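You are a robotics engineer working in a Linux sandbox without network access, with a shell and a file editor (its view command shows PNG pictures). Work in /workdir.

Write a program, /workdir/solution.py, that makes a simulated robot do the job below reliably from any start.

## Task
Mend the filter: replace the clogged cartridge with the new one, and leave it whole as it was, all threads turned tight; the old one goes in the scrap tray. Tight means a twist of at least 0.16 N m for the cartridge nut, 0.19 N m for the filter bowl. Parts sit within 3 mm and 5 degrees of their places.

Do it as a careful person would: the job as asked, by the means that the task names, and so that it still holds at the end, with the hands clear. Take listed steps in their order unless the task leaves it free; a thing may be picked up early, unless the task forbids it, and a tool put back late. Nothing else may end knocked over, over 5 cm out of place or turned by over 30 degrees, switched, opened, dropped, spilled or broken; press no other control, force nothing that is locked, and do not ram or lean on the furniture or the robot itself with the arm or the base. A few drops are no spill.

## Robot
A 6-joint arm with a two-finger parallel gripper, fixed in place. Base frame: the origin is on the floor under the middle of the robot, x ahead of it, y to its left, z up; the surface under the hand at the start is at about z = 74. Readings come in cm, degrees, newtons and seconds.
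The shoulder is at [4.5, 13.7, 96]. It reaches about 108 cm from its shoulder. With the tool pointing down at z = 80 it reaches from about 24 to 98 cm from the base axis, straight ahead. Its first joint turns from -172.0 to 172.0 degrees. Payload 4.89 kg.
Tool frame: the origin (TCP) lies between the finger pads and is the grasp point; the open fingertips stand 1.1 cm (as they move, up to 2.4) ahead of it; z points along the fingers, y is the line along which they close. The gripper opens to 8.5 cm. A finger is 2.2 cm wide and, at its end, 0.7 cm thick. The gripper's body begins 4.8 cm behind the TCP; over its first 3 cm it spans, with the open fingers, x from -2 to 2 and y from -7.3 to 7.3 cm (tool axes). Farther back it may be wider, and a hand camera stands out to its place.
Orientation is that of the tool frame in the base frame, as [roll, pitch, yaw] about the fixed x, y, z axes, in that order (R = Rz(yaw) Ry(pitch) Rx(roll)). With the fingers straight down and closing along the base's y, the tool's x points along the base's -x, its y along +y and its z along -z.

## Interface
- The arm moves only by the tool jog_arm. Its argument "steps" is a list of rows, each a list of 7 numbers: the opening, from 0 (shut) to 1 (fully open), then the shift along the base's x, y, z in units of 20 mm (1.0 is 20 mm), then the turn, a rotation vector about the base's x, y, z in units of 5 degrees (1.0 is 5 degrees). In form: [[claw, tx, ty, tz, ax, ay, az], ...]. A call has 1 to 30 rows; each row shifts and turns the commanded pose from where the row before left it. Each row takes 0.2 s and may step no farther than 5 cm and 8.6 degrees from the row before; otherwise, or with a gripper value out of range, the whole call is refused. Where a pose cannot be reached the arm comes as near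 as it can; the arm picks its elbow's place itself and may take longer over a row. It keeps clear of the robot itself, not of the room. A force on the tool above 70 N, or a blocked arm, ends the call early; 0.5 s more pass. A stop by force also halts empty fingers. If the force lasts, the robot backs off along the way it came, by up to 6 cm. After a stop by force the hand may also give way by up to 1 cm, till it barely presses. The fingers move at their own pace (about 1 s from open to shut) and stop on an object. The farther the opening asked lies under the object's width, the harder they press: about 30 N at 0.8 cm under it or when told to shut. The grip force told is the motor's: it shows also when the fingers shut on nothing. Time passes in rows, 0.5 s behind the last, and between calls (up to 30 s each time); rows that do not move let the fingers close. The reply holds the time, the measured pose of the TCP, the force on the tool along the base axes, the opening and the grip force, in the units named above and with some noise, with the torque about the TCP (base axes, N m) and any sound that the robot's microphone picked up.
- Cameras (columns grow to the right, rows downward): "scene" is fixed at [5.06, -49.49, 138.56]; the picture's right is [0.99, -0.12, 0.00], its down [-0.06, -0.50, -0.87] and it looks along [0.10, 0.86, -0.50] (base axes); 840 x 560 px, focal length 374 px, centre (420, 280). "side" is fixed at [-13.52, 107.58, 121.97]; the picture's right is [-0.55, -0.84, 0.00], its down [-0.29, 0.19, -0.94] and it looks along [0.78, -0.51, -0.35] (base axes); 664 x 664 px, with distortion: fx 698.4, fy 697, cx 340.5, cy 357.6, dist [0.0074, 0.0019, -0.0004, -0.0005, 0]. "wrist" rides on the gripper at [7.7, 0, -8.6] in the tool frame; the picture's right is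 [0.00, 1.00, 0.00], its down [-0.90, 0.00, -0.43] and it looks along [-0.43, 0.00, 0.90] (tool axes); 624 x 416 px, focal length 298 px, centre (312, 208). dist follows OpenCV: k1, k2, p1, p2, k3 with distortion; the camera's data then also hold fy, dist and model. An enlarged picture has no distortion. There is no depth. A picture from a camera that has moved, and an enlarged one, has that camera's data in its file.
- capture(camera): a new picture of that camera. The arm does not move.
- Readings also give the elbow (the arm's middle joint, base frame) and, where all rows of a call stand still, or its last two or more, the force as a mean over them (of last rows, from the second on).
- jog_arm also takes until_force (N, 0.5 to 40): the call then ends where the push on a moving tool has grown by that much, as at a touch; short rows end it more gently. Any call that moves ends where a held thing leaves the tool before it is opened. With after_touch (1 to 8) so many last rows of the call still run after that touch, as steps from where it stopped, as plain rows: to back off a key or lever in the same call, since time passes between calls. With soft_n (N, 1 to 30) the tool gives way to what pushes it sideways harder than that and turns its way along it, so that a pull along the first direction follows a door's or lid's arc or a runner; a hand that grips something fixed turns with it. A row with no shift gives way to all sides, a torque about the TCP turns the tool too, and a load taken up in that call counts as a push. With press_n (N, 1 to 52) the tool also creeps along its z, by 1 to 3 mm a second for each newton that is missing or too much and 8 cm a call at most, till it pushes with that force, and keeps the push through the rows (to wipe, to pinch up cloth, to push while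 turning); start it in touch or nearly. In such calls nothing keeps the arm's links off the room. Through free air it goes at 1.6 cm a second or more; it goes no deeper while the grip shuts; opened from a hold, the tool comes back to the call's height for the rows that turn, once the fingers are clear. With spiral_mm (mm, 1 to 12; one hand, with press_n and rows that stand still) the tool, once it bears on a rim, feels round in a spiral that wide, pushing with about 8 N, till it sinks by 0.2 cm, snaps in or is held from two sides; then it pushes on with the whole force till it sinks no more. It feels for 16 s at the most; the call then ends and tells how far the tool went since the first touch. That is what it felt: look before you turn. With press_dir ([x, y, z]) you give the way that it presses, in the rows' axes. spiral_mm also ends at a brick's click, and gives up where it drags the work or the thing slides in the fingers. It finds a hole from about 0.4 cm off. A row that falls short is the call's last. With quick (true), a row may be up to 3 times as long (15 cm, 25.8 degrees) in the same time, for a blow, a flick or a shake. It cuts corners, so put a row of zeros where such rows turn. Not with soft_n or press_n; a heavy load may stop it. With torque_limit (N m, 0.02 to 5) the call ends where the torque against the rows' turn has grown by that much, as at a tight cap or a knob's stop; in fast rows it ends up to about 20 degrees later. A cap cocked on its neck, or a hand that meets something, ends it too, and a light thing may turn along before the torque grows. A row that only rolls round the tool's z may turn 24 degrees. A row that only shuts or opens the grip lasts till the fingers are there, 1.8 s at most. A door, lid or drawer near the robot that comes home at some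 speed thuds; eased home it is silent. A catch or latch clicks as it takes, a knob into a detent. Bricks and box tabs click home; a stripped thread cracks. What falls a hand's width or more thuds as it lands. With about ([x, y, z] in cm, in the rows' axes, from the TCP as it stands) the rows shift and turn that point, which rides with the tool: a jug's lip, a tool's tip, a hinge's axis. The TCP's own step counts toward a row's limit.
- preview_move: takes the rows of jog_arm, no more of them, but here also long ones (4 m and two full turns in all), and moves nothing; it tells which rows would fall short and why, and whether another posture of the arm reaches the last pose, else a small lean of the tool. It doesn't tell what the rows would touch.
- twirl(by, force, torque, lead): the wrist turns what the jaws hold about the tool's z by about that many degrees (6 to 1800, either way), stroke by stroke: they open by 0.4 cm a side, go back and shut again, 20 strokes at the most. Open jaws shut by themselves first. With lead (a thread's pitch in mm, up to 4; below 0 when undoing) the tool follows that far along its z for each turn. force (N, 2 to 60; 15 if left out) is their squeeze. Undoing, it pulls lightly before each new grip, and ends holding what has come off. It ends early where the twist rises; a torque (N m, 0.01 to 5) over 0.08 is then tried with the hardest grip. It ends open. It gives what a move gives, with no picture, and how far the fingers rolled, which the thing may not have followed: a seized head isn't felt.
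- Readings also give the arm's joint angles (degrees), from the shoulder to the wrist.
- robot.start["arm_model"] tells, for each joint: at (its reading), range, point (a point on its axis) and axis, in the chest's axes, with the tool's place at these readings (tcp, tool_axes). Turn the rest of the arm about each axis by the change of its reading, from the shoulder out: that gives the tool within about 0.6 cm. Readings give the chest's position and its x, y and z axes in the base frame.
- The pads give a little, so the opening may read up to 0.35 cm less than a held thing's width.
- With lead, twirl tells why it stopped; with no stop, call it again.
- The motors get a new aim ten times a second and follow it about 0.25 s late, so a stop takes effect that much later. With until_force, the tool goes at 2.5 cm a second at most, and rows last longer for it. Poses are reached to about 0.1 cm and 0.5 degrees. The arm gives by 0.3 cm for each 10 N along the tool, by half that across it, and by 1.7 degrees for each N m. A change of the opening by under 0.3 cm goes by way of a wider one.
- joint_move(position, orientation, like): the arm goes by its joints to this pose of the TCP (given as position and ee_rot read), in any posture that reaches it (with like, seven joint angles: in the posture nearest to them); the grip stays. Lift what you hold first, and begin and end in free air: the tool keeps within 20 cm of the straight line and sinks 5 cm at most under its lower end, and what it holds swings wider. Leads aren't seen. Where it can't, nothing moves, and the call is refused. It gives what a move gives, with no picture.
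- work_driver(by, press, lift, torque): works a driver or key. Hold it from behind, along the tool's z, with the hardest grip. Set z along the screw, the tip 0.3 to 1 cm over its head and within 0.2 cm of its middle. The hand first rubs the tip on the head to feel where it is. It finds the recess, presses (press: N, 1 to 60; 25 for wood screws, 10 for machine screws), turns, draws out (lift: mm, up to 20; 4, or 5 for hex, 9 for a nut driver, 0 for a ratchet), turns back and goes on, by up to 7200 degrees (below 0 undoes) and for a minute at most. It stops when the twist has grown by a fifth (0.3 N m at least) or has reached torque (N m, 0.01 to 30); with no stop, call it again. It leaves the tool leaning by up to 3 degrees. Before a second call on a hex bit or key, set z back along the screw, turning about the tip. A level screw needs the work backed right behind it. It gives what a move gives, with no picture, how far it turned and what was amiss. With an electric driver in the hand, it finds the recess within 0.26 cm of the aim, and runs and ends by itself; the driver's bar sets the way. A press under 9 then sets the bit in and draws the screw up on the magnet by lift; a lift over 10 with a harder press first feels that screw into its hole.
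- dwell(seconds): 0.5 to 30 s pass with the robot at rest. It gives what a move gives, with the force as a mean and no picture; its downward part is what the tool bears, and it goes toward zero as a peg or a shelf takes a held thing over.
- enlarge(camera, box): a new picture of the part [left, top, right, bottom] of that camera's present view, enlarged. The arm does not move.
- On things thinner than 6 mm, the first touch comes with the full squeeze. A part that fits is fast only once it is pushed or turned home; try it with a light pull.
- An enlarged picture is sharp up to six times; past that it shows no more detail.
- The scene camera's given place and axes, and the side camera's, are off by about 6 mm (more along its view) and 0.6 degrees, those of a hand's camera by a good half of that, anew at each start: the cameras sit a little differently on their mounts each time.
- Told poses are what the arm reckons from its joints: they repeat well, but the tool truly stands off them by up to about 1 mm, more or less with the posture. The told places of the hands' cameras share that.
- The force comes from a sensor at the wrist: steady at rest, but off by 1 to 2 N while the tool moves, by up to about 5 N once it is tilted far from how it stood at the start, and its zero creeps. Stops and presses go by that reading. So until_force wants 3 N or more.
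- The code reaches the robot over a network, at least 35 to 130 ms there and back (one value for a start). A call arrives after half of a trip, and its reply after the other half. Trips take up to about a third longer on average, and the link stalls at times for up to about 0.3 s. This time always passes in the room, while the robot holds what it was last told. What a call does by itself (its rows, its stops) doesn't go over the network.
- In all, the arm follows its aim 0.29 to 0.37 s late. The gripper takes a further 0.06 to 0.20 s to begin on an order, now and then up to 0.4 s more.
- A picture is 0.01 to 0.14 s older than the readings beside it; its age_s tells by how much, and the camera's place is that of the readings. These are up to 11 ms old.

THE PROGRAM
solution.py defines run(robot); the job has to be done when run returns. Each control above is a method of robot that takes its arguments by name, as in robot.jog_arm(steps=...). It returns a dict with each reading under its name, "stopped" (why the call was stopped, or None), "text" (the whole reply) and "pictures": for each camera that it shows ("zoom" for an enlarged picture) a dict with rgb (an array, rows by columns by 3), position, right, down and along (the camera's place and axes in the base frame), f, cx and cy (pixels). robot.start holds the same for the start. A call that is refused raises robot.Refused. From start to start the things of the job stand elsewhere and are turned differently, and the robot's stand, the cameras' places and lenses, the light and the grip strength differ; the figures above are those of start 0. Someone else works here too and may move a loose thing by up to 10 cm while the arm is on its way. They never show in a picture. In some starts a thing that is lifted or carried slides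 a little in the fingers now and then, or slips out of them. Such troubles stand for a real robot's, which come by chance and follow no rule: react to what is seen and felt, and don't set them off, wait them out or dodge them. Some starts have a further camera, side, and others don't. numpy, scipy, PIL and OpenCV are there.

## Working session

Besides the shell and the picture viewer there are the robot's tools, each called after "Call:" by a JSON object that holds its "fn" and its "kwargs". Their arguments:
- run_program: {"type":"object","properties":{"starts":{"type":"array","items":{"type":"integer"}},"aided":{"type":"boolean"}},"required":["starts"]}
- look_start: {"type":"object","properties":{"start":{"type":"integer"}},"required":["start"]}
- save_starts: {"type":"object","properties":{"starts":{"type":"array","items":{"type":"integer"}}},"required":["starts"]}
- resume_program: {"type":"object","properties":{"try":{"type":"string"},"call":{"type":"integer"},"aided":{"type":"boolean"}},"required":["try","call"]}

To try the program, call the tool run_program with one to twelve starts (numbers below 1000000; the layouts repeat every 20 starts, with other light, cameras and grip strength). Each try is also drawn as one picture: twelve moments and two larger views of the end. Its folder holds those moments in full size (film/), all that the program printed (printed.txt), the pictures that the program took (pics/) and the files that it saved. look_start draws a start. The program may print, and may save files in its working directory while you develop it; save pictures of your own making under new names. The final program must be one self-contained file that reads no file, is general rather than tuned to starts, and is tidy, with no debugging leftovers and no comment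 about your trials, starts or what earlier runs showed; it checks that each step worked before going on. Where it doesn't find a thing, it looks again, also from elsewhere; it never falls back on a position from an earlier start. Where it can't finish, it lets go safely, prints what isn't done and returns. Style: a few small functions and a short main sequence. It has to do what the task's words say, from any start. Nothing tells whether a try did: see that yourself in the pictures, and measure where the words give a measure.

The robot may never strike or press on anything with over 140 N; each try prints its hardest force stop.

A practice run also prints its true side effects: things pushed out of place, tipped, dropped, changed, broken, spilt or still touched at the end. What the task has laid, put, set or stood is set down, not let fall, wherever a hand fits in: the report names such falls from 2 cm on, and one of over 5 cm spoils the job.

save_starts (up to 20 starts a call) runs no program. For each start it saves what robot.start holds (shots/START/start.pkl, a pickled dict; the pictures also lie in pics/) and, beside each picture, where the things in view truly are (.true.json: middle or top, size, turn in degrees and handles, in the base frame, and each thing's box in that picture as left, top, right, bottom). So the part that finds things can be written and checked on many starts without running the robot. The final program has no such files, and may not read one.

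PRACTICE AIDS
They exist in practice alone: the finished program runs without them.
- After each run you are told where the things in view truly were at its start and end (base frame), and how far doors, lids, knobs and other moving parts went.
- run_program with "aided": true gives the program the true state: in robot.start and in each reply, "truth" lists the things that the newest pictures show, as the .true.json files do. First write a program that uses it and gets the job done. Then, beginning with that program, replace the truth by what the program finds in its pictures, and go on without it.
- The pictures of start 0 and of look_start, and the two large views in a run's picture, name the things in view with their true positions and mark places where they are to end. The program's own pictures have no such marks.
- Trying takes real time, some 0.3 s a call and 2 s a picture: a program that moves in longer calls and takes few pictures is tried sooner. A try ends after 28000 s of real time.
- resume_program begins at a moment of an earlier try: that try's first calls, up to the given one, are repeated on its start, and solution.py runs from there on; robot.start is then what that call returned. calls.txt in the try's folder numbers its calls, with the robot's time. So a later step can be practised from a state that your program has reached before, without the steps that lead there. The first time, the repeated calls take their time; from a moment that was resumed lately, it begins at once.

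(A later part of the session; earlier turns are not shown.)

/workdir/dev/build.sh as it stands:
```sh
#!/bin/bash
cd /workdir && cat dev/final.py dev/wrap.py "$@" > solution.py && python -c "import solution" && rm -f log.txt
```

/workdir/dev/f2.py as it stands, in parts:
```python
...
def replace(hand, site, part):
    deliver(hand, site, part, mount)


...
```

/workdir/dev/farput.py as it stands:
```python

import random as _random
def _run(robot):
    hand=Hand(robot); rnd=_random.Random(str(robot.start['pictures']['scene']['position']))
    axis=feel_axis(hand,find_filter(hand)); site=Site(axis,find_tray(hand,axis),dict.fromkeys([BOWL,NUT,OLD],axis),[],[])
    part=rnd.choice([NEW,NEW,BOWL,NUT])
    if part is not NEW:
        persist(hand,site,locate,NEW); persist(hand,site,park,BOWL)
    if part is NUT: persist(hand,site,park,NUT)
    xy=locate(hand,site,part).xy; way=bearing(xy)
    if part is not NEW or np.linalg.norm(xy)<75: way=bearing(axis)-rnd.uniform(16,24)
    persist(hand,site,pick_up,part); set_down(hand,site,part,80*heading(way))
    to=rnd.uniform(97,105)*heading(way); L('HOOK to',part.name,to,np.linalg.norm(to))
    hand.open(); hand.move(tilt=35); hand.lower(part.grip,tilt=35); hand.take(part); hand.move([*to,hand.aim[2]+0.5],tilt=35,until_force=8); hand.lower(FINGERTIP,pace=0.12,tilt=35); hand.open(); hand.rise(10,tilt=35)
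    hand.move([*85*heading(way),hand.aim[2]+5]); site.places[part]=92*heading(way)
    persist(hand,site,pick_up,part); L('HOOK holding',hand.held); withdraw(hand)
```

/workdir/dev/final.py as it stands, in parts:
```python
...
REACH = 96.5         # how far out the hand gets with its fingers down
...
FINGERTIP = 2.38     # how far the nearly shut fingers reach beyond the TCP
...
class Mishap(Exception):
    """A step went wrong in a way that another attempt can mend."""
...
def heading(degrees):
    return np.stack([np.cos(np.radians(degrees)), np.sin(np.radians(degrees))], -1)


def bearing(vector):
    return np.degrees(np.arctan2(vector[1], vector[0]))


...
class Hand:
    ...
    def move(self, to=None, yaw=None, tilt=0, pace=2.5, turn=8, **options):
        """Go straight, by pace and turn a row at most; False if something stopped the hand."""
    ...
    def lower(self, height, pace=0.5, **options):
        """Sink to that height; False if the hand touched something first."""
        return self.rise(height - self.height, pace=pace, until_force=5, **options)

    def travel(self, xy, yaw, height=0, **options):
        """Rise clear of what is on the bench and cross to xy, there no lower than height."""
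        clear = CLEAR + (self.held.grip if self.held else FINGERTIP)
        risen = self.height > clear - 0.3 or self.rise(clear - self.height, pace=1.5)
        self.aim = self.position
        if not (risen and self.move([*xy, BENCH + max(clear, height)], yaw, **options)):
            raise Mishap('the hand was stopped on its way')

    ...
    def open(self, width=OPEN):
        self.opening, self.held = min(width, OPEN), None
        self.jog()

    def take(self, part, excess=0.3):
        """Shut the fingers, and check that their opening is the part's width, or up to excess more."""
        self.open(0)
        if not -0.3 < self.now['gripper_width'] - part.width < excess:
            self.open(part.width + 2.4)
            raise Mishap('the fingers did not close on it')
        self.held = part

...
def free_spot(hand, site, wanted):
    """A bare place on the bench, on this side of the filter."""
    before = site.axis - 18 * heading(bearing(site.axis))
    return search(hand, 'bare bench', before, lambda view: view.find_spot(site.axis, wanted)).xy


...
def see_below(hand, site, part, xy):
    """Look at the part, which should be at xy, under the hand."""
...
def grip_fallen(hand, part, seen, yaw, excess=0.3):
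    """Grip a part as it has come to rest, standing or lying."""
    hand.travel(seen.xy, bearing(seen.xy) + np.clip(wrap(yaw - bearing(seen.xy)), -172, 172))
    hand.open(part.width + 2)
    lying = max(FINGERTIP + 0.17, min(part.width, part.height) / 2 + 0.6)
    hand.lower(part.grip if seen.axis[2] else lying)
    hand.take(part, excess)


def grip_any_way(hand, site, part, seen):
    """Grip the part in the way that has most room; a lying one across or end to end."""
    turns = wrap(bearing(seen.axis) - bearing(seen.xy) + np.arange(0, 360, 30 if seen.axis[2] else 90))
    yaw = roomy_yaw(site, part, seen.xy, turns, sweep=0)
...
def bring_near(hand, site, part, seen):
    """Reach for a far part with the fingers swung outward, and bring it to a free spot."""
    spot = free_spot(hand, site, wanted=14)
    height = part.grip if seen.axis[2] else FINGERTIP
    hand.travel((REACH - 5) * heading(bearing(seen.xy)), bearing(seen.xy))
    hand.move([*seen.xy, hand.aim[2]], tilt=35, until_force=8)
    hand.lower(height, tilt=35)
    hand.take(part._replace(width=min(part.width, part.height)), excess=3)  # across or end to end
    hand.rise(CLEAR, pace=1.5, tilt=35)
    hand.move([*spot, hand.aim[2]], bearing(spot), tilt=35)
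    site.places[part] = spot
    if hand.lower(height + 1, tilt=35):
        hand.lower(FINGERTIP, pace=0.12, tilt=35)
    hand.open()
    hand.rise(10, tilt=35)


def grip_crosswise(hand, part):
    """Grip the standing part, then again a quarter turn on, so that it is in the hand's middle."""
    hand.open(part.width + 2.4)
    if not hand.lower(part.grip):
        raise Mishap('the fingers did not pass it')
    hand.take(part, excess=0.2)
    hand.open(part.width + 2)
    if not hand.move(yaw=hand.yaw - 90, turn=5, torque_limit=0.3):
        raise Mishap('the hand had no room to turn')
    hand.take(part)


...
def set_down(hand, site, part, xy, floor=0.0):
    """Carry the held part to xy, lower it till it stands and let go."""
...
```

```bash
cd /workdir && for s in 243 250; do echo == $s; awk '/HOOK to/{f=1} f' runs/042_start$s/log.txt | grep -v "look<\|overlook<search" | cut -c1-250 | head -42; done
```

```text
== 243
HOOK to new cartridge [102.61817799  20.9232968 ] 104.7295316665053
52  open t98.8 p[78.39, 15.94, 89.86] r[179.9, 0.0, -168.6] F[-0.41, -0.09, -0.01] Tz-0.03 w8.52 g0
53   t100.5 p[78.42, 15.92, 89.84] r[179.9, 35.1, -168.4] F[-0.4, -1.1, -0.4] Tz0.06 w8.52 g0
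54  lower t105.8 p[78.42, 15.95, 78.82] r[179.8, 35.0, -168.5] F[0.0, -0.8, -0.4] Tz0.04 w8.48 g0
55 newc open<take t107.8 p[78.41, 15.94, 78.84] r[179.9, 35.0, -168.4] F[-0.48, -0.9, -0.43] Tz0.03 w3.32 g41
56   t118.4 p[102.64, 20.89, 79.31] r[179.8, 35.0, -168.5] F[-0.4, -0.6, -0.8] Tz0.02 w3.28 g42
57  lower t120.4 p[102.67, 20.87, 79.02] r[179.8, 35.0, -168.4] F[-0.5, -0.6, -0.1] Tz0.02 w3.28 g42 stopped in row 7: the force on the tool changed by as much as was asked; the commanded pose now lies on the ro
58  open t122.0 p[102.66, 20.86, 79.01] r[179.8, 35.0, -168.5] F[-0.42, -0.77, -0.27] Tz0.02 w8.52 g0
59   t123.5 p[102.65, 20.85, 89.0] r[179.8, 35.0, -168.5] F[-0.4, -0.8, -0.9] Tz0.03 w8.52 g0
60   t126.0 p[83.26, 16.92, 94.08] r[179.8, 0.2, -168.2] F[-0.1, -0.7, -0.2] Tz-0.01 w8.52 g0
   = find_part [0.63, [102.69, 21.11], [0.0, 0.0, 1.0]] cpu1.2
   = find_spot [1.01, [53.84, 32.99], None] cpu0.0
65 newc travel<bring_near<pick_up t137.9 p[89.8, 18.5, 89.98] r[-180.0, -0.1, -168.4] F[-0.3, -0.3, -0.6] Tz-0.01 w8.52 g0
66 newc bring_near<pick_up t144.7 p[102.79, 21.16, 89.84] r[180.0, 35.0, -168.5] F[-0.5, -0.5, -0.4] Tz0.01 w8.52 g0
67 newc lower<bring_near<pick_up t150.0 p[102.85, 21.15, 78.82] r[180.0, 35.0, -168.5] F[-0.3, -0.7, -0.6] Tz0.01 w8.52 g0
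68 newc open<take<bring_near t151.9 p[102.85, 21.15, 78.83] r[180.0, 35.0, -168.5] F[-0.31, -0.72, -0.82] Tz0.03 w0.0 g31
69 newc open<take<bring_near t153.7 p[102.85, 21.15, 78.83] r[180.0, 35.0, -168.5] F[-0.25, -0.77, -0.94] Tz0.01 w5.8 g0
PRINT new cartridge: the fingers did not close on it
   = find_part [0.89, [108.92, 22.47], [0.0, 0.0, 1.0]] cpu1.4
   = find_spot [1.02, [51.31, 34.89], None] cpu0.0
76 newc travel<bring_near<pick_up t169.4 p[89.56, 18.57, 89.89] r[179.8, 0.0, -168.6] F[-0.1, -0.3, -0.5] Tz-0.01 w8.52 g0
77 newc bring_near<pick_up t177.2 p[107.05, 22.17, 89.87] r[-179.9, 32.0, -168.5] F[0.0, -0.7, -0.3] Tz0.03 w8.52 g0 out of reach, approached as far as the arm can: row 8 (row 8: joint 3 at its end (1 is at the shoulder); short
78 newc lower<bring_near<pick_up t182.5 p[107.07, 22.15, 78.64] r[-180.0, 35.0, -168.5] F[-0.7, -0.9, -0.7] Tz0.05 w8.52 g0
79 newc open<take<bring_near t184.6 p[107.06, 22.18, 78.64] r[179.9, 35.0, -168.6] F[-0.19, -0.63, -0.44] Tz0.01 w3.32 g42
80 newc bring_near<pick_up t187.0 p[107.11, 22.22, 92.07] r[179.9, 34.9, -168.6] F[-0.2, -1.0, -1.4] Tz0.04 w3.28 g43
81 newc bring_near<pick_up t192.3 p[51.38, 34.86, 92.02] r[179.6, 35.0, -146.0] F[-1.0, -0.2, -1.3] Tz-0.05 w3.28 g42
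82 newc lower<bring_near<pick_up t198.0 p[51.41, 34.85, 79.86] r[179.6, 35.0, -146.1] F[-0.6, -0.2, -1.6] Tz-0.02 w3.28 g42
83 newc lower<bring_near<pick_up t200.8 p[51.36, 34.84, 78.97] r[179.7, 35.3, -146.0] F[-0.7, -0.6, -0.5] Tz0.01 w3.28 g42 stopped in row 11: the force on the tool changed by as much as was asked; the commanded pose now lies on the r
84 newc open<bring_near<pick_up t202.4 p[51.4, 34.84, 78.95] r[179.7, 35.2, -146.0] F[-0.71, -0.23, -1.15] Tz-0.06 w8.48 g0
85 newc bring_near<pick_up t203.9 p[51.42, 34.88, 88.98] r[179.7, 35.3, -146.0] F[-0.9, -0.4, -1.8] Tz-0.04 w8.48 g0
PRINT new cartridge: it was out of reach
   = find_part [0.85, [53.05, 36.02], [0.0, 0.0, 1.0]] cpu2.7
89 newc travel<pick_up t218.6 p[53.08, 36.02, 89.74] r[179.5, 0.1, -90.9] F[-0.1, -0.3, 0.0] Tz-0.01 w8.48 g0
   = find_part [1.0, [52.93, 35.84], [0.0, 0.0, 1.0]] cpu0.4
91 newc lower<pick_up t222.8 p[53.05, 35.96, 82.58] r[179.5, 0.1, -91.0] F[-0.5, -0.5, -0.3] Tz0.0 w8.48 g0
   = find_part [0.95, [52.87, 35.83], [0.0, 0.0, 1.0]] cpu0.4
93 newc pick_up t224.1 p[52.86, 35.76, 82.59] r[179.5, 0.2, -91.0] F[-0.2, -0.4, 0.0] Tz-0.01 w8.48 g0
94 newc open<grip_crosswise<pick_up t225.4 p[52.86, 35.76, 82.59] r[179.5, 0.2, -91.0] F[0.02, -0.3, 0.12] Tz0.0 w5.8 g0
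95 newc lower<grip_crosswise<pick_up t227.7 p[52.88, 35.79, 78.66] r[179.5, 0.1, -91.0] F[-0.4, -0.3, 0.2] Tz0.0 w5.8 g0
96 newc open<take<grip_crosswise t229.3 p[52.88, 35.79, 78.69] r[179.5, 0.2, -91.0] F[-0.17, -0.32, 0.24] Tz-0.01 w3.32 g41
97 newc open<grip_crosswise<pick_up t230.6 p[52.88, 35.79, 78.69] r[179.5, 0.2, -91.0] F[-0.15, -0.3, 0.23] Tz0.0 w5.44 g0
98 newc grip_crosswise<pick_up t234.9 p[52.88, 35.8, 78.68] r[179.6, 0.2, 179.0] F[-0.2, -0.1, 0.0] Tz0.0 w5.44 g0
== 250
HOOK to new cartridge [96.50469192 29.3856654 ] 100.87949689736203
52  open t101.4 p[76.53, 23.27, 89.91] r[-179.7, 0.0, -163.1] F[-0.27, -0.14, -0.46] Tz-0.02 w8.53 g0
53   t103.1 p[76.55, 23.27, 89.84] r[179.9, 34.8, -163.1] F[-1.3, -0.5, -0.4] Tz0.07 w8.53 g0
54  lower t108.4 p[76.55, 23.28, 78.84] r[179.9, 34.8, -163.1] F[-1.0, -0.2, -0.4] Tz0.05 w8.53 g0
55 newc open<take t110.3 p[76.54, 23.28, 78.86] r[179.9, 34.8, -163.1] F[-1.12, -0.3, -0.2] Tz0.05 w3.35 g45
56   t119.4 p[96.47, 29.42, 79.39] r[-179.8, 35.1, -163.0] F[-1.3, -0.4, -0.7] Tz0.05 w3.35 g45
57  lower t121.7 p[96.5, 29.4, 78.89] r[-179.9, 35.1, -163.0] F[-1.0, -0.6, 0.2] Tz0.06 w3.35 g45 stopped in row 9: the force on the tool changed by as much as was asked; the commanded pose now lies on the ro
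58  open t123.8 p[96.5, 29.4, 78.89] r[-179.9, 35.0, -163.0] F[-1.18, -0.48, 0.07] Tz0.04 w8.53 g0
59   t125.3 p[96.53, 29.39, 88.82] r[-179.9, 35.0, -163.0] F[-1.3, -0.5, -0.7] Tz0.04 w8.53 g0
60   t127.4 p[81.26, 24.77, 93.89] r[-179.8, 0.3, -163.0] F[0.0, -0.3, -0.2] Tz-0.01 w8.53 g0
   = find_part [0.81, [96.63, 29.04], [0.0, 0.0, 1.0]] cpu2.5
   = find_spot [1.0, [42.57, 29.87], None] cpu0.0
65 newc travel<bring_near<pick_up t140.8 p[87.78, 26.41, 89.85] r[-179.8, 0.0, -163.3] F[-0.3, -0.1, -0.1] Tz0.01 w8.53 g0
66 newc bring_near<pick_up t145.2 p[96.75, 29.11, 89.89] r[-179.8, 34.9, -163.2] F[-1.4, -0.8, -0.2] Tz0.07 w8.53 g0
67 newc lower<bring_near<pick_up t150.0 p[96.78, 29.07, 80.96] r[-179.5, 34.8, -163.1] F[-1.1, -0.3, 0.5] Tz0.07 w8.53 g0 stopped in row 21: the force on the tool changed by as much as was asked; the commanded pose now lies on the r
68 newc open<take<bring_near t152.1 p[96.8, 29.09, 80.93] r[-179.8, 35.0, -163.3] F[-1.1, -0.46, 1.67] Tz0.06 w0.0 g35
69 newc open<take<bring_near t153.8 p[96.8, 29.09, 80.94] r[-179.8, 35.0, -163.3] F[-1.3, -0.22, -0.65] Tz0.02 w5.8 g0
PRINT new cartridge: the fingers did not close on it
   = find_part [0.71, [97.03, 24.26], [0.26, 0.97, 0.0]] cpu2.8
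   = find_spot [1.04, [40.93, 30.92], None] cpu0.0
76 newc travel<bring_near<pick_up t172.5 p[88.77, 22.14, 89.74] r[-179.9, -0.2, -166.1] F[-0.3, -0.6, 0.2] Tz-0.01 w8.53 g0
77 newc bring_near<pick_up t176.6 p[97.08, 24.24, 89.81] r[179.7, 34.7, -166.3] F[-1.5, -0.5, -0.2] Tz0.04 w8.53 g0
78 newc lower<bring_near<pick_up t182.6 p[97.06, 24.25, 76.28] r[179.7, 34.7, -166.2] F[-1.6, -0.4, 0.3] Tz0.06 w8.53 g0
79 newc open<take<bring_near t184.9 p[97.05, 24.25, 76.33] r[179.7, 34.7, -166.3] F[-1.26, -0.4, 0.06] Tz0.07 w6.28 g44
80 newc bring_near<pick_up t187.4 p[97.05, 24.27, 89.8] r[179.7, 34.7, -166.3] F[-1.1, -0.5, -0.9] Tz0.05 w6.28 g43
81 newc bring_near<pick_up t192.7 p[40.91, 30.87, 89.81] r[180.0, 34.6, -143.0] F[-0.4, -0.8, -0.7] Tz0.08 w6.28 g43
82 newc lower<bring_near<pick_up t198.4 p[40.95, 30.92, 77.35] r[-180.0, 34.6, -143.1] F[-0.7, -0.2, -0.5] Tz0.05 w6.28 g43
83 newc lower<bring_near<pick_up t201.0 p[40.96, 30.92, 76.34] r[-180.0, 34.6, -143.1] F[-0.9, -0.4, -0.5] Tz0.04 w6.28 g43
84 newc open<bring_near<pick_up t202.5 p[40.96, 30.92, 76.34] r[-180.0, 34.6, -143.1] F[-0.92, -0.39, -0.38] Tz0.05 w8.53 g0
85 newc bring_near<pick_up t204.0 p[40.89, 30.94, 86.33] r[179.9, 34.8, -143.1] F[-0.5, -0.2, -1.1] Tz0.04 w8.53 g0
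PRINT new cartridge: it was out of reach
   = find_part [0.59, [40.48, 30.74], [-0.26, 0.97, 0.0]] cpu2.8
   = find_part [0.67, [40.64, 30.63], [-0.26, 0.97, 0.0]] cpu1.2
91 newc travel<pick_up t224.7 p[40.66, 30.69, 89.86] r[179.8, -0.5, -88.2] F[-0.1, -0.3, 0.2] Tz0.01 w8.53 g0
   = find_part [0.89, [40.94, 30.77], [-0.26, 0.97, 0.0]] cpu0.6
   = find_spot [1.0, [52.75, 18.04], None] cpu0.0
95 newc travel<grip_fallen<tip t234.7 p[40.83, 30.88, 89.77] r[179.8, -0.3, -74.9] F[-0.1, -0.4, 0.3] Tz0.0 w8.53 g0
96 newc open<grip_fallen<tip t236.0 p[40.85, 30.87, 89.77] r[179.8, -0.3, -74.9] F[-0.28, -0.21, 0.04] Tz0.0 w5.45 g0
97 newc lower<grip_fallen<tip t242.1 p[40.86, 30.88, 76.54] r[179.8, -0.3, -74.9] F[-0.1, 0.0, 0.4] Tz0.0 w5.45 g0
98 newc open<take<grip_fallen t243.6 p[40.85, 30.88, 76.55] r[179.8, -0.2, -74.9] F[-0.11, -0.28, 0.64] Tz0.0 w3.33 g45
99 newc travel<tip<pick_up t246.5 p[40.84, 30.84, 92.19] r[179.8, -0.3, -74.9] F[-0.2, 0.1, -1.4] Tz0.0 w3.33 g45
100 newc travel<tip<pick_up t249.4 p[52.73, 18.07, 92.23] r[-179.9, 0.0, -160.9] F[-0.7, -0.1, -0.3] Tz0.0 w3.33 g45
```

```bash
cd /workdir && for s in 245; do echo == $s; awk '/HOOK to/{f=1} f' runs/042_start$s/log.txt | grep -v "look<\|overlook<search" | cut -c1-200 | head -75; done
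```

```text
== 245
HOOK to new cartridge [89.17262646 44.60484583] 99.70631665632655
52  open t106.1 p[71.53, 35.75, 89.92] r[-179.9, 0.0, -153.6] F[0.66, -0.22, -0.18] Tz-0.01 w8.48 g0
53   t107.9 p[71.59, 35.8, 89.93] r[179.9, 35.0, -153.7] F[0.6, -0.7, -0.5] Tz0.14 w8.48 g0
54  lower t113.4 p[71.59, 35.81, 78.63] r[179.9, 35.0, -153.7] F[0.7, -0.6, 0.1] Tz0.14 w8.48 g0
55 newc open<take t115.4 p[71.58, 35.82, 78.63] r[179.9, 35.0, -153.7] F[0.76, -0.61, 0.13] Tz0.16 w3.26 g41
56   t117.1 p[73.0, 36.47, 78.62] r[-180.0, 34.9, -153.6] F[-0.4, -1.9, -0.3] Tz0.2 w3.26 g41 stopped in row 2: the force on the tool changed by as much as was asked; the commanded pose now lies on th
57  lower t118.8 p[72.99, 36.47, 78.62] r[180.0, 35.0, -153.7] F[1.2, -0.7, 0.5] Tz0.16 w3.26 g41 stopped in row 5: the force on the tool changed by as much as was asked; the commanded pose now lies o
58  open t120.5 p[72.99, 36.51, 78.61] r[180.0, 35.0, -153.7] F[0.83, -0.81, 0.1] Tz0.14 w8.51 g0
59   t122.2 p[72.96, 36.52, 88.58] r[180.0, 35.0, -153.7] F[0.9, -1.2, -0.8] Tz0.17 w8.51 g0
60   t124.0 p[76.05, 38.03, 93.61] r[179.9, 0.0, -153.8] F[0.3, -0.4, 0.5] Tz0.02 w8.51 g0
   = find_part [0.77, [72.78, 36.28], [0.0, 0.0, 1.0]] cpu3.3
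63 newc travel<pick_up t136.8 p[72.85, 36.28, 89.82] r[180.0, -0.1, -98.9] F[0.3, 0.4, 0.4] Tz0.02 w8.51 g0
   = find_part [0.75, [72.95, 36.19], [0.0, 0.0, 1.0]] cpu0.5
65 newc lower<pick_up t141.2 p[72.85, 36.29, 82.47] r[179.9, -0.1, -98.9] F[0.5, -0.2, 1.0] Tz0.02 w8.51 g0
   = find_part [0.69, [72.82, 36.04], [0.0, 0.0, 1.0]] cpu0.3
67 newc pick_up t142.7 p[72.83, 36.09, 82.47] r[180.0, -0.1, -98.9] F[0.1, -0.3, 0.9] Tz0.03 w8.51 g0
68 newc open<grip_crosswise<pick_up t144.3 p[72.83, 36.09, 82.48] r[180.0, -0.1, -98.9] F[0.26, -0.34, 0.7] Tz0.02 w5.82 g0
69 newc lower<grip_crosswise<pick_up t146.7 p[72.87, 36.04, 78.77] r[180.0, -0.1, -98.9] F[0.6, -0.3, 1.1] Tz0.03 w5.82 g0
70 newc open<take<grip_crosswise t148.3 p[72.86, 36.04, 78.78] r[179.9, -0.1, -98.9] F[0.55, -0.35, 0.94] Tz0.03 w3.36 g41
71 newc open<grip_crosswise<pick_up t149.8 p[72.86, 36.04, 78.78] r[179.9, -0.1, -98.9] F[0.55, -0.3, 0.76] Tz0.02 w5.44 g0
72 newc grip_crosswise<pick_up t154.2 p[72.58, 36.11, 78.77] r[-180.0, 0.1, 175.6] F[-0.9, -0.3, 0.9] Tz0.07 w5.41 g0 stopped in row 18: the torque grew by the amount asked; the commanded pose is now 
PRINT new cartridge: the hand had no room to turn
   = find_part [0.82, [73.06, 36.24], [0.0, 0.0, 1.0]] cpu3.6
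77 newc travel<pick_up t173.2 p[73.03, 36.25, 89.9] r[179.8, -0.3, -73.4] F[0.5, -0.3, 0.4] Tz0.03 w8.51 g0
   = find_part [0.81, [73.03, 36.17], [0.0, 0.0, 1.0]] cpu0.5
79 newc lower<pick_up t177.7 p[73.07, 36.24, 82.55] r[179.8, -0.2, -73.4] F[0.0, -0.8, 1.1] Tz0.0 w8.51 g0
   = find_part [0.73, [73.07, 36.13], [0.0, 0.0, 1.0]] cpu0.3
81 newc pick_up t179.2 p[73.07, 36.16, 82.52] r[179.8, -0.3, -73.4] F[0.3, 0.0, 0.5] Tz0.01 w8.51 g0
82 newc open<grip_crosswise<pick_up t180.8 p[73.07, 36.15, 82.53] r[179.8, -0.3, -73.4] F[0.1, 0.03, 0.58] Tz0.02 w5.82 g0
83 newc lower<grip_crosswise<pick_up t183.3 p[73.12, 36.14, 79.32] r[179.9, -0.2, -73.4] F[-0.1, -0.5, 1.9] Tz0.01 w5.79 g0 stopped in row 8: the force on the tool changed by as much as was asked; the
PRINT new cartridge: the fingers did not pass it
   = find_part [0.65, [72.65, 36.53], [0.0, 0.0, 1.0]] cpu3.1
88 newc travel<pick_up t202.7 p[72.63, 36.47, 89.95] r[-180.0, -0.2, -123.2] F[0.3, 0.0, 0.6] Tz0.03 w8.51 g0
   = find_part [0.71, [72.8, 36.17], [0.0, 0.0, 1.0]] cpu0.5
90 newc lower<pick_up t207.2 p[72.63, 36.46, 82.4] r[179.9, -0.2, -123.2] F[0.3, -0.2, 0.9] Tz0.03 w8.51 g0
   = find_part [0.67, [72.71, 36.18], [0.0, 0.0, 1.0]] cpu0.4
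92 newc pick_up t208.7 p[72.68, 36.08, 82.38] r[179.9, -0.2, -123.2] F[0.1, 0.0, 0.5] Tz0.02 w8.51 g0
93 newc open<grip_crosswise<pick_up t210.1 p[72.68, 36.07, 82.37] r[-180.0, -0.2, -123.2] F[-0.04, 0.01, 0.45] Tz0.02 w5.82 g0
94 newc lower<grip_crosswise<pick_up t212.5 p[72.69, 36.1, 78.78] r[179.9, -0.2, -123.2] F[0.5, -0.1, 0.3] Tz0.04 w5.82 g0
95 newc open<take<grip_crosswise t214.3 p[72.69, 36.1, 78.78] r[179.9, -0.2, -123.2] F[0.07, -0.28, 0.66] Tz0.04 w3.26 g40
96 newc open<grip_crosswise<pick_up t215.7 p[72.69, 36.1, 78.78] r[179.9, -0.2, -123.2] F[0.15, -0.28, 0.6] Tz0.04 w5.41 g0
97 newc grip_crosswise<pick_up t219.3 p[72.41, 36.22, 78.8] r[-180.0, 0.2, 173.7] F[-1.5, -0.9, 0.4] Tz0.09 w5.38 g0 stopped in row 15: the torque grew by the amount asked; the commanded pose is now t
PRINT new cartridge: the hand had no room to turn
   = find_part [0.63, [72.76, 36.16], [0.0, 0.0, 1.0]] cpu1.7
102 newc travel<pick_up t239.6 p[72.76, 36.1, 89.92] r[179.8, -0.6, -123.8] F[0.0, -0.8, -0.1] Tz0.02 w8.48 g0
   = find_part [0.71, [72.75, 36.19], [0.0, 0.0, 1.0]] cpu0.5
104 newc lower<pick_up t244.0 p[72.76, 36.13, 82.57] r[179.8, -0.6, -123.9] F[0.6, -0.1, 1.0] Tz0.02 w8.48 g0
   = find_part [0.61, [72.66, 36.12], [0.0, 0.0, 1.0]] cpu0.4
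106 newc pick_up t245.6 p[72.65, 36.01, 82.56] r[179.8, -0.6, -123.9] F[0.4, 0.0, 0.8] Tz0.02 w8.48 g0
107 newc open<grip_crosswise<pick_up t247.3 p[72.66, 36.01, 82.57] r[179.8, -0.6, -123.9] F[0.23, -0.16, 0.5] Tz0.03 w5.79 g0
108 newc lower<grip_crosswise<pick_up t249.7 p[72.67, 36.03, 78.74] r[179.8, -0.6, -123.9] F[0.2, -0.5, 0.9] Tz0.02 w5.79 g0
109 newc open<take<grip_crosswise t251.7 p[72.67, 36.04, 78.76] r[179.8, -0.6, -123.9] F[0.16, -0.52, 1.04] Tz0.02 w3.26 g41
110 newc open<grip_crosswise<pick_up t253.1 p[72.67, 36.04, 78.76] r[179.8, -0.6, -123.9] F[0.15, -0.43, 0.99] Tz0.03 w5.41 g0
111 newc grip_crosswise<pick_up t256.6 p[72.42, 36.14, 78.75] r[179.9, -0.2, 174.0] F[0.2, -0.5, 0.3] Tz0.02 w5.41 g0 stopped in row 15: the torque grew by the amount asked; the commanded pose is now 
PRINT new cartridge: the hand had no room to turn
   = find_part [0.47, [72.68, 36.16], [0.0, 0.0, 1.0]] cpu3.2
   = find_part [0.62, [72.71, 36.31], [0.0, 0.0, 1.0]] cpu1.0
118 newc travel<pick_up t282.8 p[72.77, 36.4, 89.85] r[179.9, -0.3, -148.3] F[0.1, 0.1, 0.4] Tz0.02 w8.48 g0
   = find_part [0.63, [72.74, 36.31], [0.0, 0.0, 1.0]] cpu0.3
120 newc lower<pick_up t287.1 p[72.78, 36.39, 82.53] r[179.9, -0.3, -148.3] F[0.8, 0.4, 0.3] Tz0.01 w8.48 g0
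   = find_part [0.61, [72.57, 36.27], [0.0, 0.0, 1.0]] cpu0.4
122 newc pick_up t288.6 p[72.66, 36.31, 82.49] r[179.9, -0.3, -148.3] F[0.8, -0.1, 0.8] Tz0.02 w8.48 g0
123 newc open<grip_crosswise<pick_up t290.0 p[72.66, 36.32, 82.49] r[179.9, -0.3, -148.3] F[0.65, -0.12, 0.28] Tz0.0 w5.79 g0
124 newc lower<grip_crosswise<pick_up t292.4 p[72.66, 36.34, 78.71] r[179.9, -0.4, -148.3] F[0.4, -0.3, 1.0] Tz0.03 w5.79 g0
125 newc open<take<grip_crosswise t294.0 p[72.66, 36.34, 78.72] r[179.9, -0.4, -148.3] F[0.64, -0.32, 0.81] Tz0.03 w3.36 g41
126 newc open<grip_crosswise<pick_up t295.4 p[72.66, 36.34, 78.72] r[179.9, -0.4, -148.3] F[0.67, -0.32, 0.63] Tz0.03 w5.44 g0
127 newc grip_crosswise<pick_up t297.9 p[72.37, 36.29, 78.79] r[179.9, -0.3, 173.6] F[-1.1, -1.8, 1.1] Tz0.08 w5.41 g0 stopped in row 10: the torque grew by the amount asked; the commanded pose is now
PRINT new cartridge: the hand had no room to turn
   = find_part [0.53, [72.72, 36.32], [0.0, 0.0, 1.0]] cpu1.0
   = find_part [0.82, [72.81, 36.26], [0.0, 0.0, 1.0]] cpu1.1
134 newc travel<pick_up t317.7 p[72.91, 36.23, 89.85] r[179.8, -0.3, -23.4] F[0.9, -0.3, 0.2] Tz0.04 w8.51 g0
   = find_part [0.86, [73.19, 36.38], [0.0, 0.0, 1.0]] cpu0.4
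136 newc lower<pick_up t320.4 p[72.92, 36.21, 87.28] r[-180.0, -0.3, -23.4] F[-0.1, -0.7, 1.1] Tz0.02 w8.51 g0 stopped in row 8: the force on the tool changed by as much as was asked; the commanded po
   = find_part [0.81, [73.12, 36.31], [0.0, 0.0, 1.0]] cpu0.3
138 newc pick_up t321.8 p[73.15, 36.32, 87.3] r[179.9, -0.3, -23.4] F[0.1, -0.1, -0.3] Tz0.02 w8.51 g0
```

```bash
cd /workdir && for s in 246; do echo == $s; awk '/HOOK to/{f=1} f' runs/042_start$s/log.txt | grep -v "look<\|overlook<search\|find_spot" | cut -c1-190 | sed -n 8,82p; done; ls runs/042_start246 | grep png | tr '\n' ' '
```

```text
== 246
58  open t124.4 p[93.8, 38.35, 78.63] r[-180.0, 34.8, -157.9] F[-0.18, -0.67, -1.77] Tz0.05 w8.51 g0
59   t125.9 p[93.78, 38.35, 88.6] r[-180.0, 34.8, -157.9] F[0.5, -0.6, -1.7] Tz0.07 w8.51 g0
60   t128.1 p[78.66, 32.17, 93.55] r[180.0, 0.1, -158.0] F[-0.3, -0.2, 0.4] Tz-0.01 w8.51 g0
   = find_part [0.74, [93.81, 38.64], [0.0, 0.0, 1.0]] cpu1.4
65 newc travel<bring_near<pick_up t137.9 p[84.67, 34.88, 89.74] r[179.9, 0.0, -157.8] F[-0.2, 0.1, 0.3] Tz0.02 w8.51 g0
66 newc bring_near<pick_up t142.6 p[93.84, 38.73, 89.78] r[-180.0, 34.9, -157.7] F[0.0, -0.3, -2.3] Tz0.06 w8.51 g0
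67 newc lower<bring_near<pick_up t147.9 p[93.85, 38.68, 78.74] r[-180.0, 35.0, -157.7] F[-0.1, -1.0, -2.1] Tz0.08 w8.51 g0
68 newc open<take<bring_near t149.8 p[93.84, 38.68, 78.74] r[-180.0, 35.0, -157.7] F[0.07, -1.07, -1.85] Tz0.1 w3.28 g43
69 newc bring_near<pick_up t152.3 p[93.84, 38.68, 92.22] r[180.0, 34.9, -157.7] F[0.4, -0.6, -2.9] Tz0.05 w0.53 g2 heard: thud
70 newc open<bring_near<pick_up t154.4 p[93.85, 38.68, 92.22] r[-180.0, 35.0, -157.7] F[0.15, -0.69, -2.55] Tz0.04 w8.51 g0
PRINT new cartridge: it slipped out of the fingers
   = find_part [0.52, [99.48, 41.16], [0.87, 0.5, 0.0]] cpu1.4
   = find_part [0.53, [100.36, 41.53], [0.97, 0.26, 0.0]] cpu0.9
   = find_part [0.28, [125.14, 33.62], [0.71, -0.71, -0.0]] cpu0.6
   = find_part [0.66, [98.68, 41.1], [0.0, 0.0, 1.0]] cpu1.5
81 newc travel<bring_near<pick_up t180.3 p[84.47, 35.16, 89.96] r[179.9, -0.2, -157.8] F[-0.7, 0.0, 0.7] Tz-0.01 w8.51 g0
82 newc bring_near<pick_up t187.1 p[98.64, 41.13, 89.92] r[-180.0, 35.0, -157.7] F[0.5, -0.8, -1.6] Tz0.09 w8.51 g0
83 newc lower<bring_near<pick_up t192.4 p[98.71, 41.12, 78.68] r[180.0, 35.1, -157.7] F[0.8, -0.3, -2.0] Tz0.08 w8.51 g0
84 newc open<take<bring_near t194.3 p[98.7, 41.12, 79.21] r[180.0, 35.4, -157.6] F[-0.05, -0.73, 1.37] Tz0.08 w2.44 g43
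85 newc open<take<bring_near t196.2 p[98.69, 41.11, 79.22] r[180.0, 35.4, -157.6] F[0.57, -0.69, -2.07] Tz0.08 w5.76 g0
PRINT new cartridge: the fingers did not close on it
   = find_part [0.49, [100.21, 41.86], [0.97, 0.26, 0.0]] cpu0.9
   = find_part [0.32, [124.69, 33.85], [0.71, -0.71, -0.0]] cpu0.6
   = find_part [0.63, [98.72, 41.45], [0.0, 0.0, 1.0]] cpu1.9
96 newc travel<bring_near<pick_up t217.7 p[84.4, 35.43, 89.93] r[-180.0, 0.2, -156.8] F[-0.6, -0.4, 1.1] Tz0.01 w8.51 g0
97 newc bring_near<pick_up t224.6 p[98.7, 41.44, 89.93] r[-179.8, 34.9, -156.8] F[0.3, -0.9, -2.6] Tz0.11 w8.51 g0
98 newc lower<bring_near<pick_up t229.9 p[98.82, 41.44, 78.63] r[-179.8, 34.9, -156.8] F[0.1, -0.4, -2.4] Tz0.07 w8.51 g0
99 newc open<take<bring_near t231.8 p[98.8, 41.43, 79.24] r[-179.8, 35.2, -156.8] F[-0.64, -0.83, 0.96] Tz0.06 w2.44 g43
100 newc open<take<bring_near t233.7 p[98.8, 41.42, 79.25] r[-179.8, 35.2, -156.8] F[0.02, -0.59, -2.2] Tz0.04 w5.76 g0
PRINT new cartridge: the fingers did not close on it
   = find_part [0.34, [125.04, 33.72], [0.71, -0.71, -0.0]] cpu0.6
   = find_part [0.68, [98.77, 41.53], [0.0, 0.0, 1.0]] cpu1.9
109 newc travel<bring_near<pick_up t251.3 p[84.34, 35.39, 89.91] r[179.8, -0.1, -157.5] F[-0.5, -0.2, 0.9] Tz0.02 w8.51 g0
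110 newc bring_near<pick_up t258.2 p[98.77, 41.45, 90.0] r[-179.9, 34.7, -157.3] F[-0.3, -1.0, -1.8] Tz0.07 w8.51 g0
111 newc lower<bring_near<pick_up t263.5 p[98.74, 41.47, 78.68] r[-179.9, 34.8, -157.3] F[0.0, -1.0, -1.5] Tz0.1 w8.51 g0
112 newc open<take<bring_near t265.6 p[98.77, 41.47, 79.25] r[-179.9, 35.1, -157.3] F[-0.75, -1.08, 1.32] Tz0.04 w2.4 g43
113 newc open<take<bring_near t267.6 p[98.76, 41.47, 79.26] r[-179.9, 35.1, -157.3] F[0.03, -0.42, -1.83] Tz0.07 w5.83 g0
PRINT new cartridge: the fingers did not close on it
   = find_part [0.71, [98.87, 41.82], [0.0, 0.0, 1.0]] cpu1.8
120 newc travel<bring_near<pick_up t284.6 p[84.41, 35.57, 89.83] r[-179.9, 0.1, -157.2] F[-1.2, -0.2, 0.8] Tz0.01 w8.51 g0
121 newc bring_near<pick_up t291.6 p[99.04, 41.65, 89.85] r[179.7, 34.9, -157.3] F[-0.6, -0.9, -2.2] Tz0.07 w8.51 g0
122 newc lower<bring_near<pick_up t296.9 p[99.02, 41.68, 78.79] r[179.7, 35.0, -157.3] F[-0.2, -0.5, -2.0] Tz0.07 w8.51 g0
123 newc open<take<bring_near t299.0 p[99.02, 41.68, 79.26] r[179.7, 35.3, -157.3] F[-0.58, -0.88, 0.73] Tz0.05 w2.4 g43
124 newc open<take<bring_near t301.4 p[99.03, 41.66, 79.27] r[179.6, 35.3, -157.3] F[0.06, -0.4, 1.56] Tz0.03 w5.76 g0
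PRINT new cartridge: the fingers did not close on it
   = find_part [0.24, [89.41, 68.05], [0.71, 0.71, 0.0]] cpu1.4
   = find_part [0.66, [97.86, 43.5], [0.0, 0.0, 1.0]] cpu1.7
133 newc travel<bring_near<pick_up t323.0 p[83.65, 37.16, 89.84] r[179.9, -0.3, -156.1] F[-0.2, -0.4, 0.5] Tz0.03 w8.51 g0
134 newc bring_near<pick_up t330.2 p[97.87, 43.45, 89.85] r[-180.0, 35.0, -156.2] F[-0.1, -0.7, -2.2] Tz0.06 w8.51 g0
135 newc lower<bring_near<pick_up t335.5 p[97.93, 43.5, 78.75] r[180.0, 34.9, -156.1] F[-0.1, -0.9, -1.6] Tz0.09 w8.51 g0
136 newc open<take<bring_near t337.4 p[97.92, 43.53, 79.27] r[180.0, 35.2, -156.1] F[-0.44, -0.92, 0.94] Tz0.06 w2.4 g43
137 newc open<take<bring_near t339.7 p[97.9, 43.56, 79.26] r[-179.9, 34.9, -156.1] F[-0.2, -1.05, 1.12] Tz0.07 w5.83 g0
PRINT new cartridge: the fingers did not close on it
   = find_part [0.64, [98.06, 43.47], [0.0, 0.0, 1.0]] cpu1.6
144 newc travel<bring_near<pick_up t352.9 p[83.62, 37.0, 89.85] r[179.7, 0.0, -155.9] F[-0.5, 0.2, 0.8] Tz0.04 w8.51 g0
145 newc bring_near<pick_up t359.9 p[98.0, 43.41, 89.84] r[-179.9, 35.1, -156.0] F[-0.4, -0.4, -1.6] Tz0.03 w8.51 g0
146 newc lower<bring_near<pick_up t365.2 p[98.09, 43.4, 78.76] r[-179.9, 35.1, -156.0] F[0.0, -1.1, -2.0] Tz0.11 w8.51 g0
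147 newc open<take<bring_near t367.1 p[98.09, 43.41, 79.26] r[-179.9, 35.4, -155.9] F[-0.07, -0.71, 0.64] Tz0.06 w2.4 g43
148 newc open<take<bring_near t369.3 p[98.1, 43.43, 79.25] r[-179.9, 35.4, -156.0] F[0.18, -0.14, -0.44] Tz0.06 w5.83 g0
PRINT new cartridge: the fingers did not close on it
   = find_part [0.64, [98.97, 42.73], [0.97, 0.26, 0.0]] cpu0.8
155 newc travel<bring_near<pick_up t386.3 p[84.1, 36.24, 89.86] r[179.8, -0.1, -156.6] F[-0.3, -0.3, -0.2] Tz0.01 w8.51 g0
156 newc bring_near<pick_up t393.5 p[99.06, 42.63, 89.86] r[179.8, 34.8, -156.8] F[-0.1, -0.6, -2.0] Tz0.07 w8.51 g0
157 newc lower<bring_near<pick_up t399.6 p[99.01, 42.62, 76.39] r[179.9, 35.0, -156.7] F[-0.6, 0.1, -2.0] Tz0.01 w8.51 g0
158 newc open<take<bring_near t401.5 p[99.03, 42.63, 76.55] r[-180.0, 35.1, -156.7] F[-0.45, -1.55, -0.39] Tz0.06 w3.28 g43
159 newc bring_near<pick_up t404.0 p[99.05, 42.68, 89.81] r[-180.0, 35.1, -156.7] F[0.2, -0.6, -2.1] Tz0.08 w3.28 g43
160 newc bring_near<pick_up t407.5 p[71.4, 21.22, 89.87] r[179.7, 34.9, -163.2] F[0.0, -0.9, -1.9] Tz0.1 w3.28 g43
161 newc lower<bring_near<pick_up t413.2 p[71.47, 21.27, 77.37] r[179.7, 34.9, -163.2] F[-0.3, -0.3, -1.8] Tz0.02 w3.28 g43
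162 newc lower<bring_near<pick_up t415.7 p[71.48, 21.23, 76.61] r[179.8, 34.8, -163.2] F[-0.5, -0.5, 2.2] Tz0.08 w3.28 g43
163 newc open<bring_near<pick_up t417.8 p[71.46, 21.23, 76.61] r[179.7, 34.8, -163.2] F[-0.21, -0.82, -1.9] Tz0.1 w8.47 g0
164 newc bring_near<pick_up t419.3 p[71.45, 21.24, 86.33] r[179.7, 34.8, -163.2] F[0.5, -0.7, -2.1] Tz0.08 w8.47 g0
PRINT new cartridge: it was out of reach
   = find_part [0.28, [67.39, -6.79], [0.71, 0.71, 0.0]] cpu2.1
   = find_part [0.63, [71.93, 21.74], [0.97, 0.26, 0.0]] cpu1.2
170 newc travel<pick_up t438.2 p[71.83, 21.75, 89.84] r[179.9, -0.2, -108.2] F[-0.7, -0.4, 0.4] Tz0.02 w8.47 g0
film.png v_003_find_block_.png v_005_find_block_.png v_007_find_block_.png v_029_search_.png v_031_search_newc.png v_033_search_newc.png v_035_see_below_newc.png v_037_see_below_newc.png v_062_search_newc.png v_064_search_newc.png v_072_search_newc.png v_074_search_newc.png v_076_search_newc.png v_078_search_newc.png v_080_search_newc.png v_089_search_newc.png v_091_search_newc.png v_093_search_newc.png v_095_search_newc.png v_104_search_newc.png v_106_search_newc.png v_108_search_newc.png v_117_search_newc.png v_119_search_newc.png v_128_search_newc.png v_130_search_newc.png v_132_search_newc.png v_141_search_newc.png v_143_search_newc.png v_152_search_newc.png v_154_search_newc.png v_167_search_newc.png v_169_search_newc.png v_171_see_below_newc.png v_173_search_newc.png v_194_search_newc.png v_196_see_below_newc.png v_198_see_below_newc.png 
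```

```bash
cd /workdir && python - <<'EOF'
s=open('dev/final.py').read()
old='''    height = part.grip if seen.axis[2] else FINGERTIP
    hand.travel((REACH - 5) * heading(bearing(seen.xy)), bearing(seen.xy))
    hand.move([*seen.xy, hand.aim[2]], tilt=35, until_force=8)
    hand.lower(height, tilt=35)
'''
new='''    hand.travel((REACH - 5) * heading(bearing(seen.xy)), bearing(seen.xy))
    hand.move([*seen.xy, hand.aim[2]], tilt=35, until_force=8)
    seen = see_below(hand, site, part, seen.xy)
    height = part.grip if seen.axis[2] else FINGERTIP
    hand.move([*seen.xy, hand.aim[2]], tilt=35, until_force=8)
    hand.lower(height, tilt=35)
'''
assert s.count(old)==1
s=s.replace(old,new)
old='''    hand.open(part.width + 2)
    if not hand.move(yaw=hand.yaw - 90, turn=5, torque_limit=0.3):
        raise Mishap('the hand had no room to turn')
    hand.take(part)
'''
new='''    hand.open(part.width + 2)
    place, yaw = hand.aim, hand.yaw
    if not hand.move(yaw=yaw - 90, turn=5, torque_limit=0.3):
        hand.move(place, yaw, turn=5)
        hand.take(part)
        set_down(hand, site, part, free_spot(hand, site, wanted=10))
        raise Mishap('the hand had no room to turn')
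    hand.take(part)
'''
assert s.count(old)==1
s=s.replace(old,new)
s=s.replace("grip_crosswise(hand, part)","grip_crosswise(hand, site, part)")
open('dev/final.py','w').write(s)
EOF
dev/build.sh dev/farput.py
```

```text
(no output)
```

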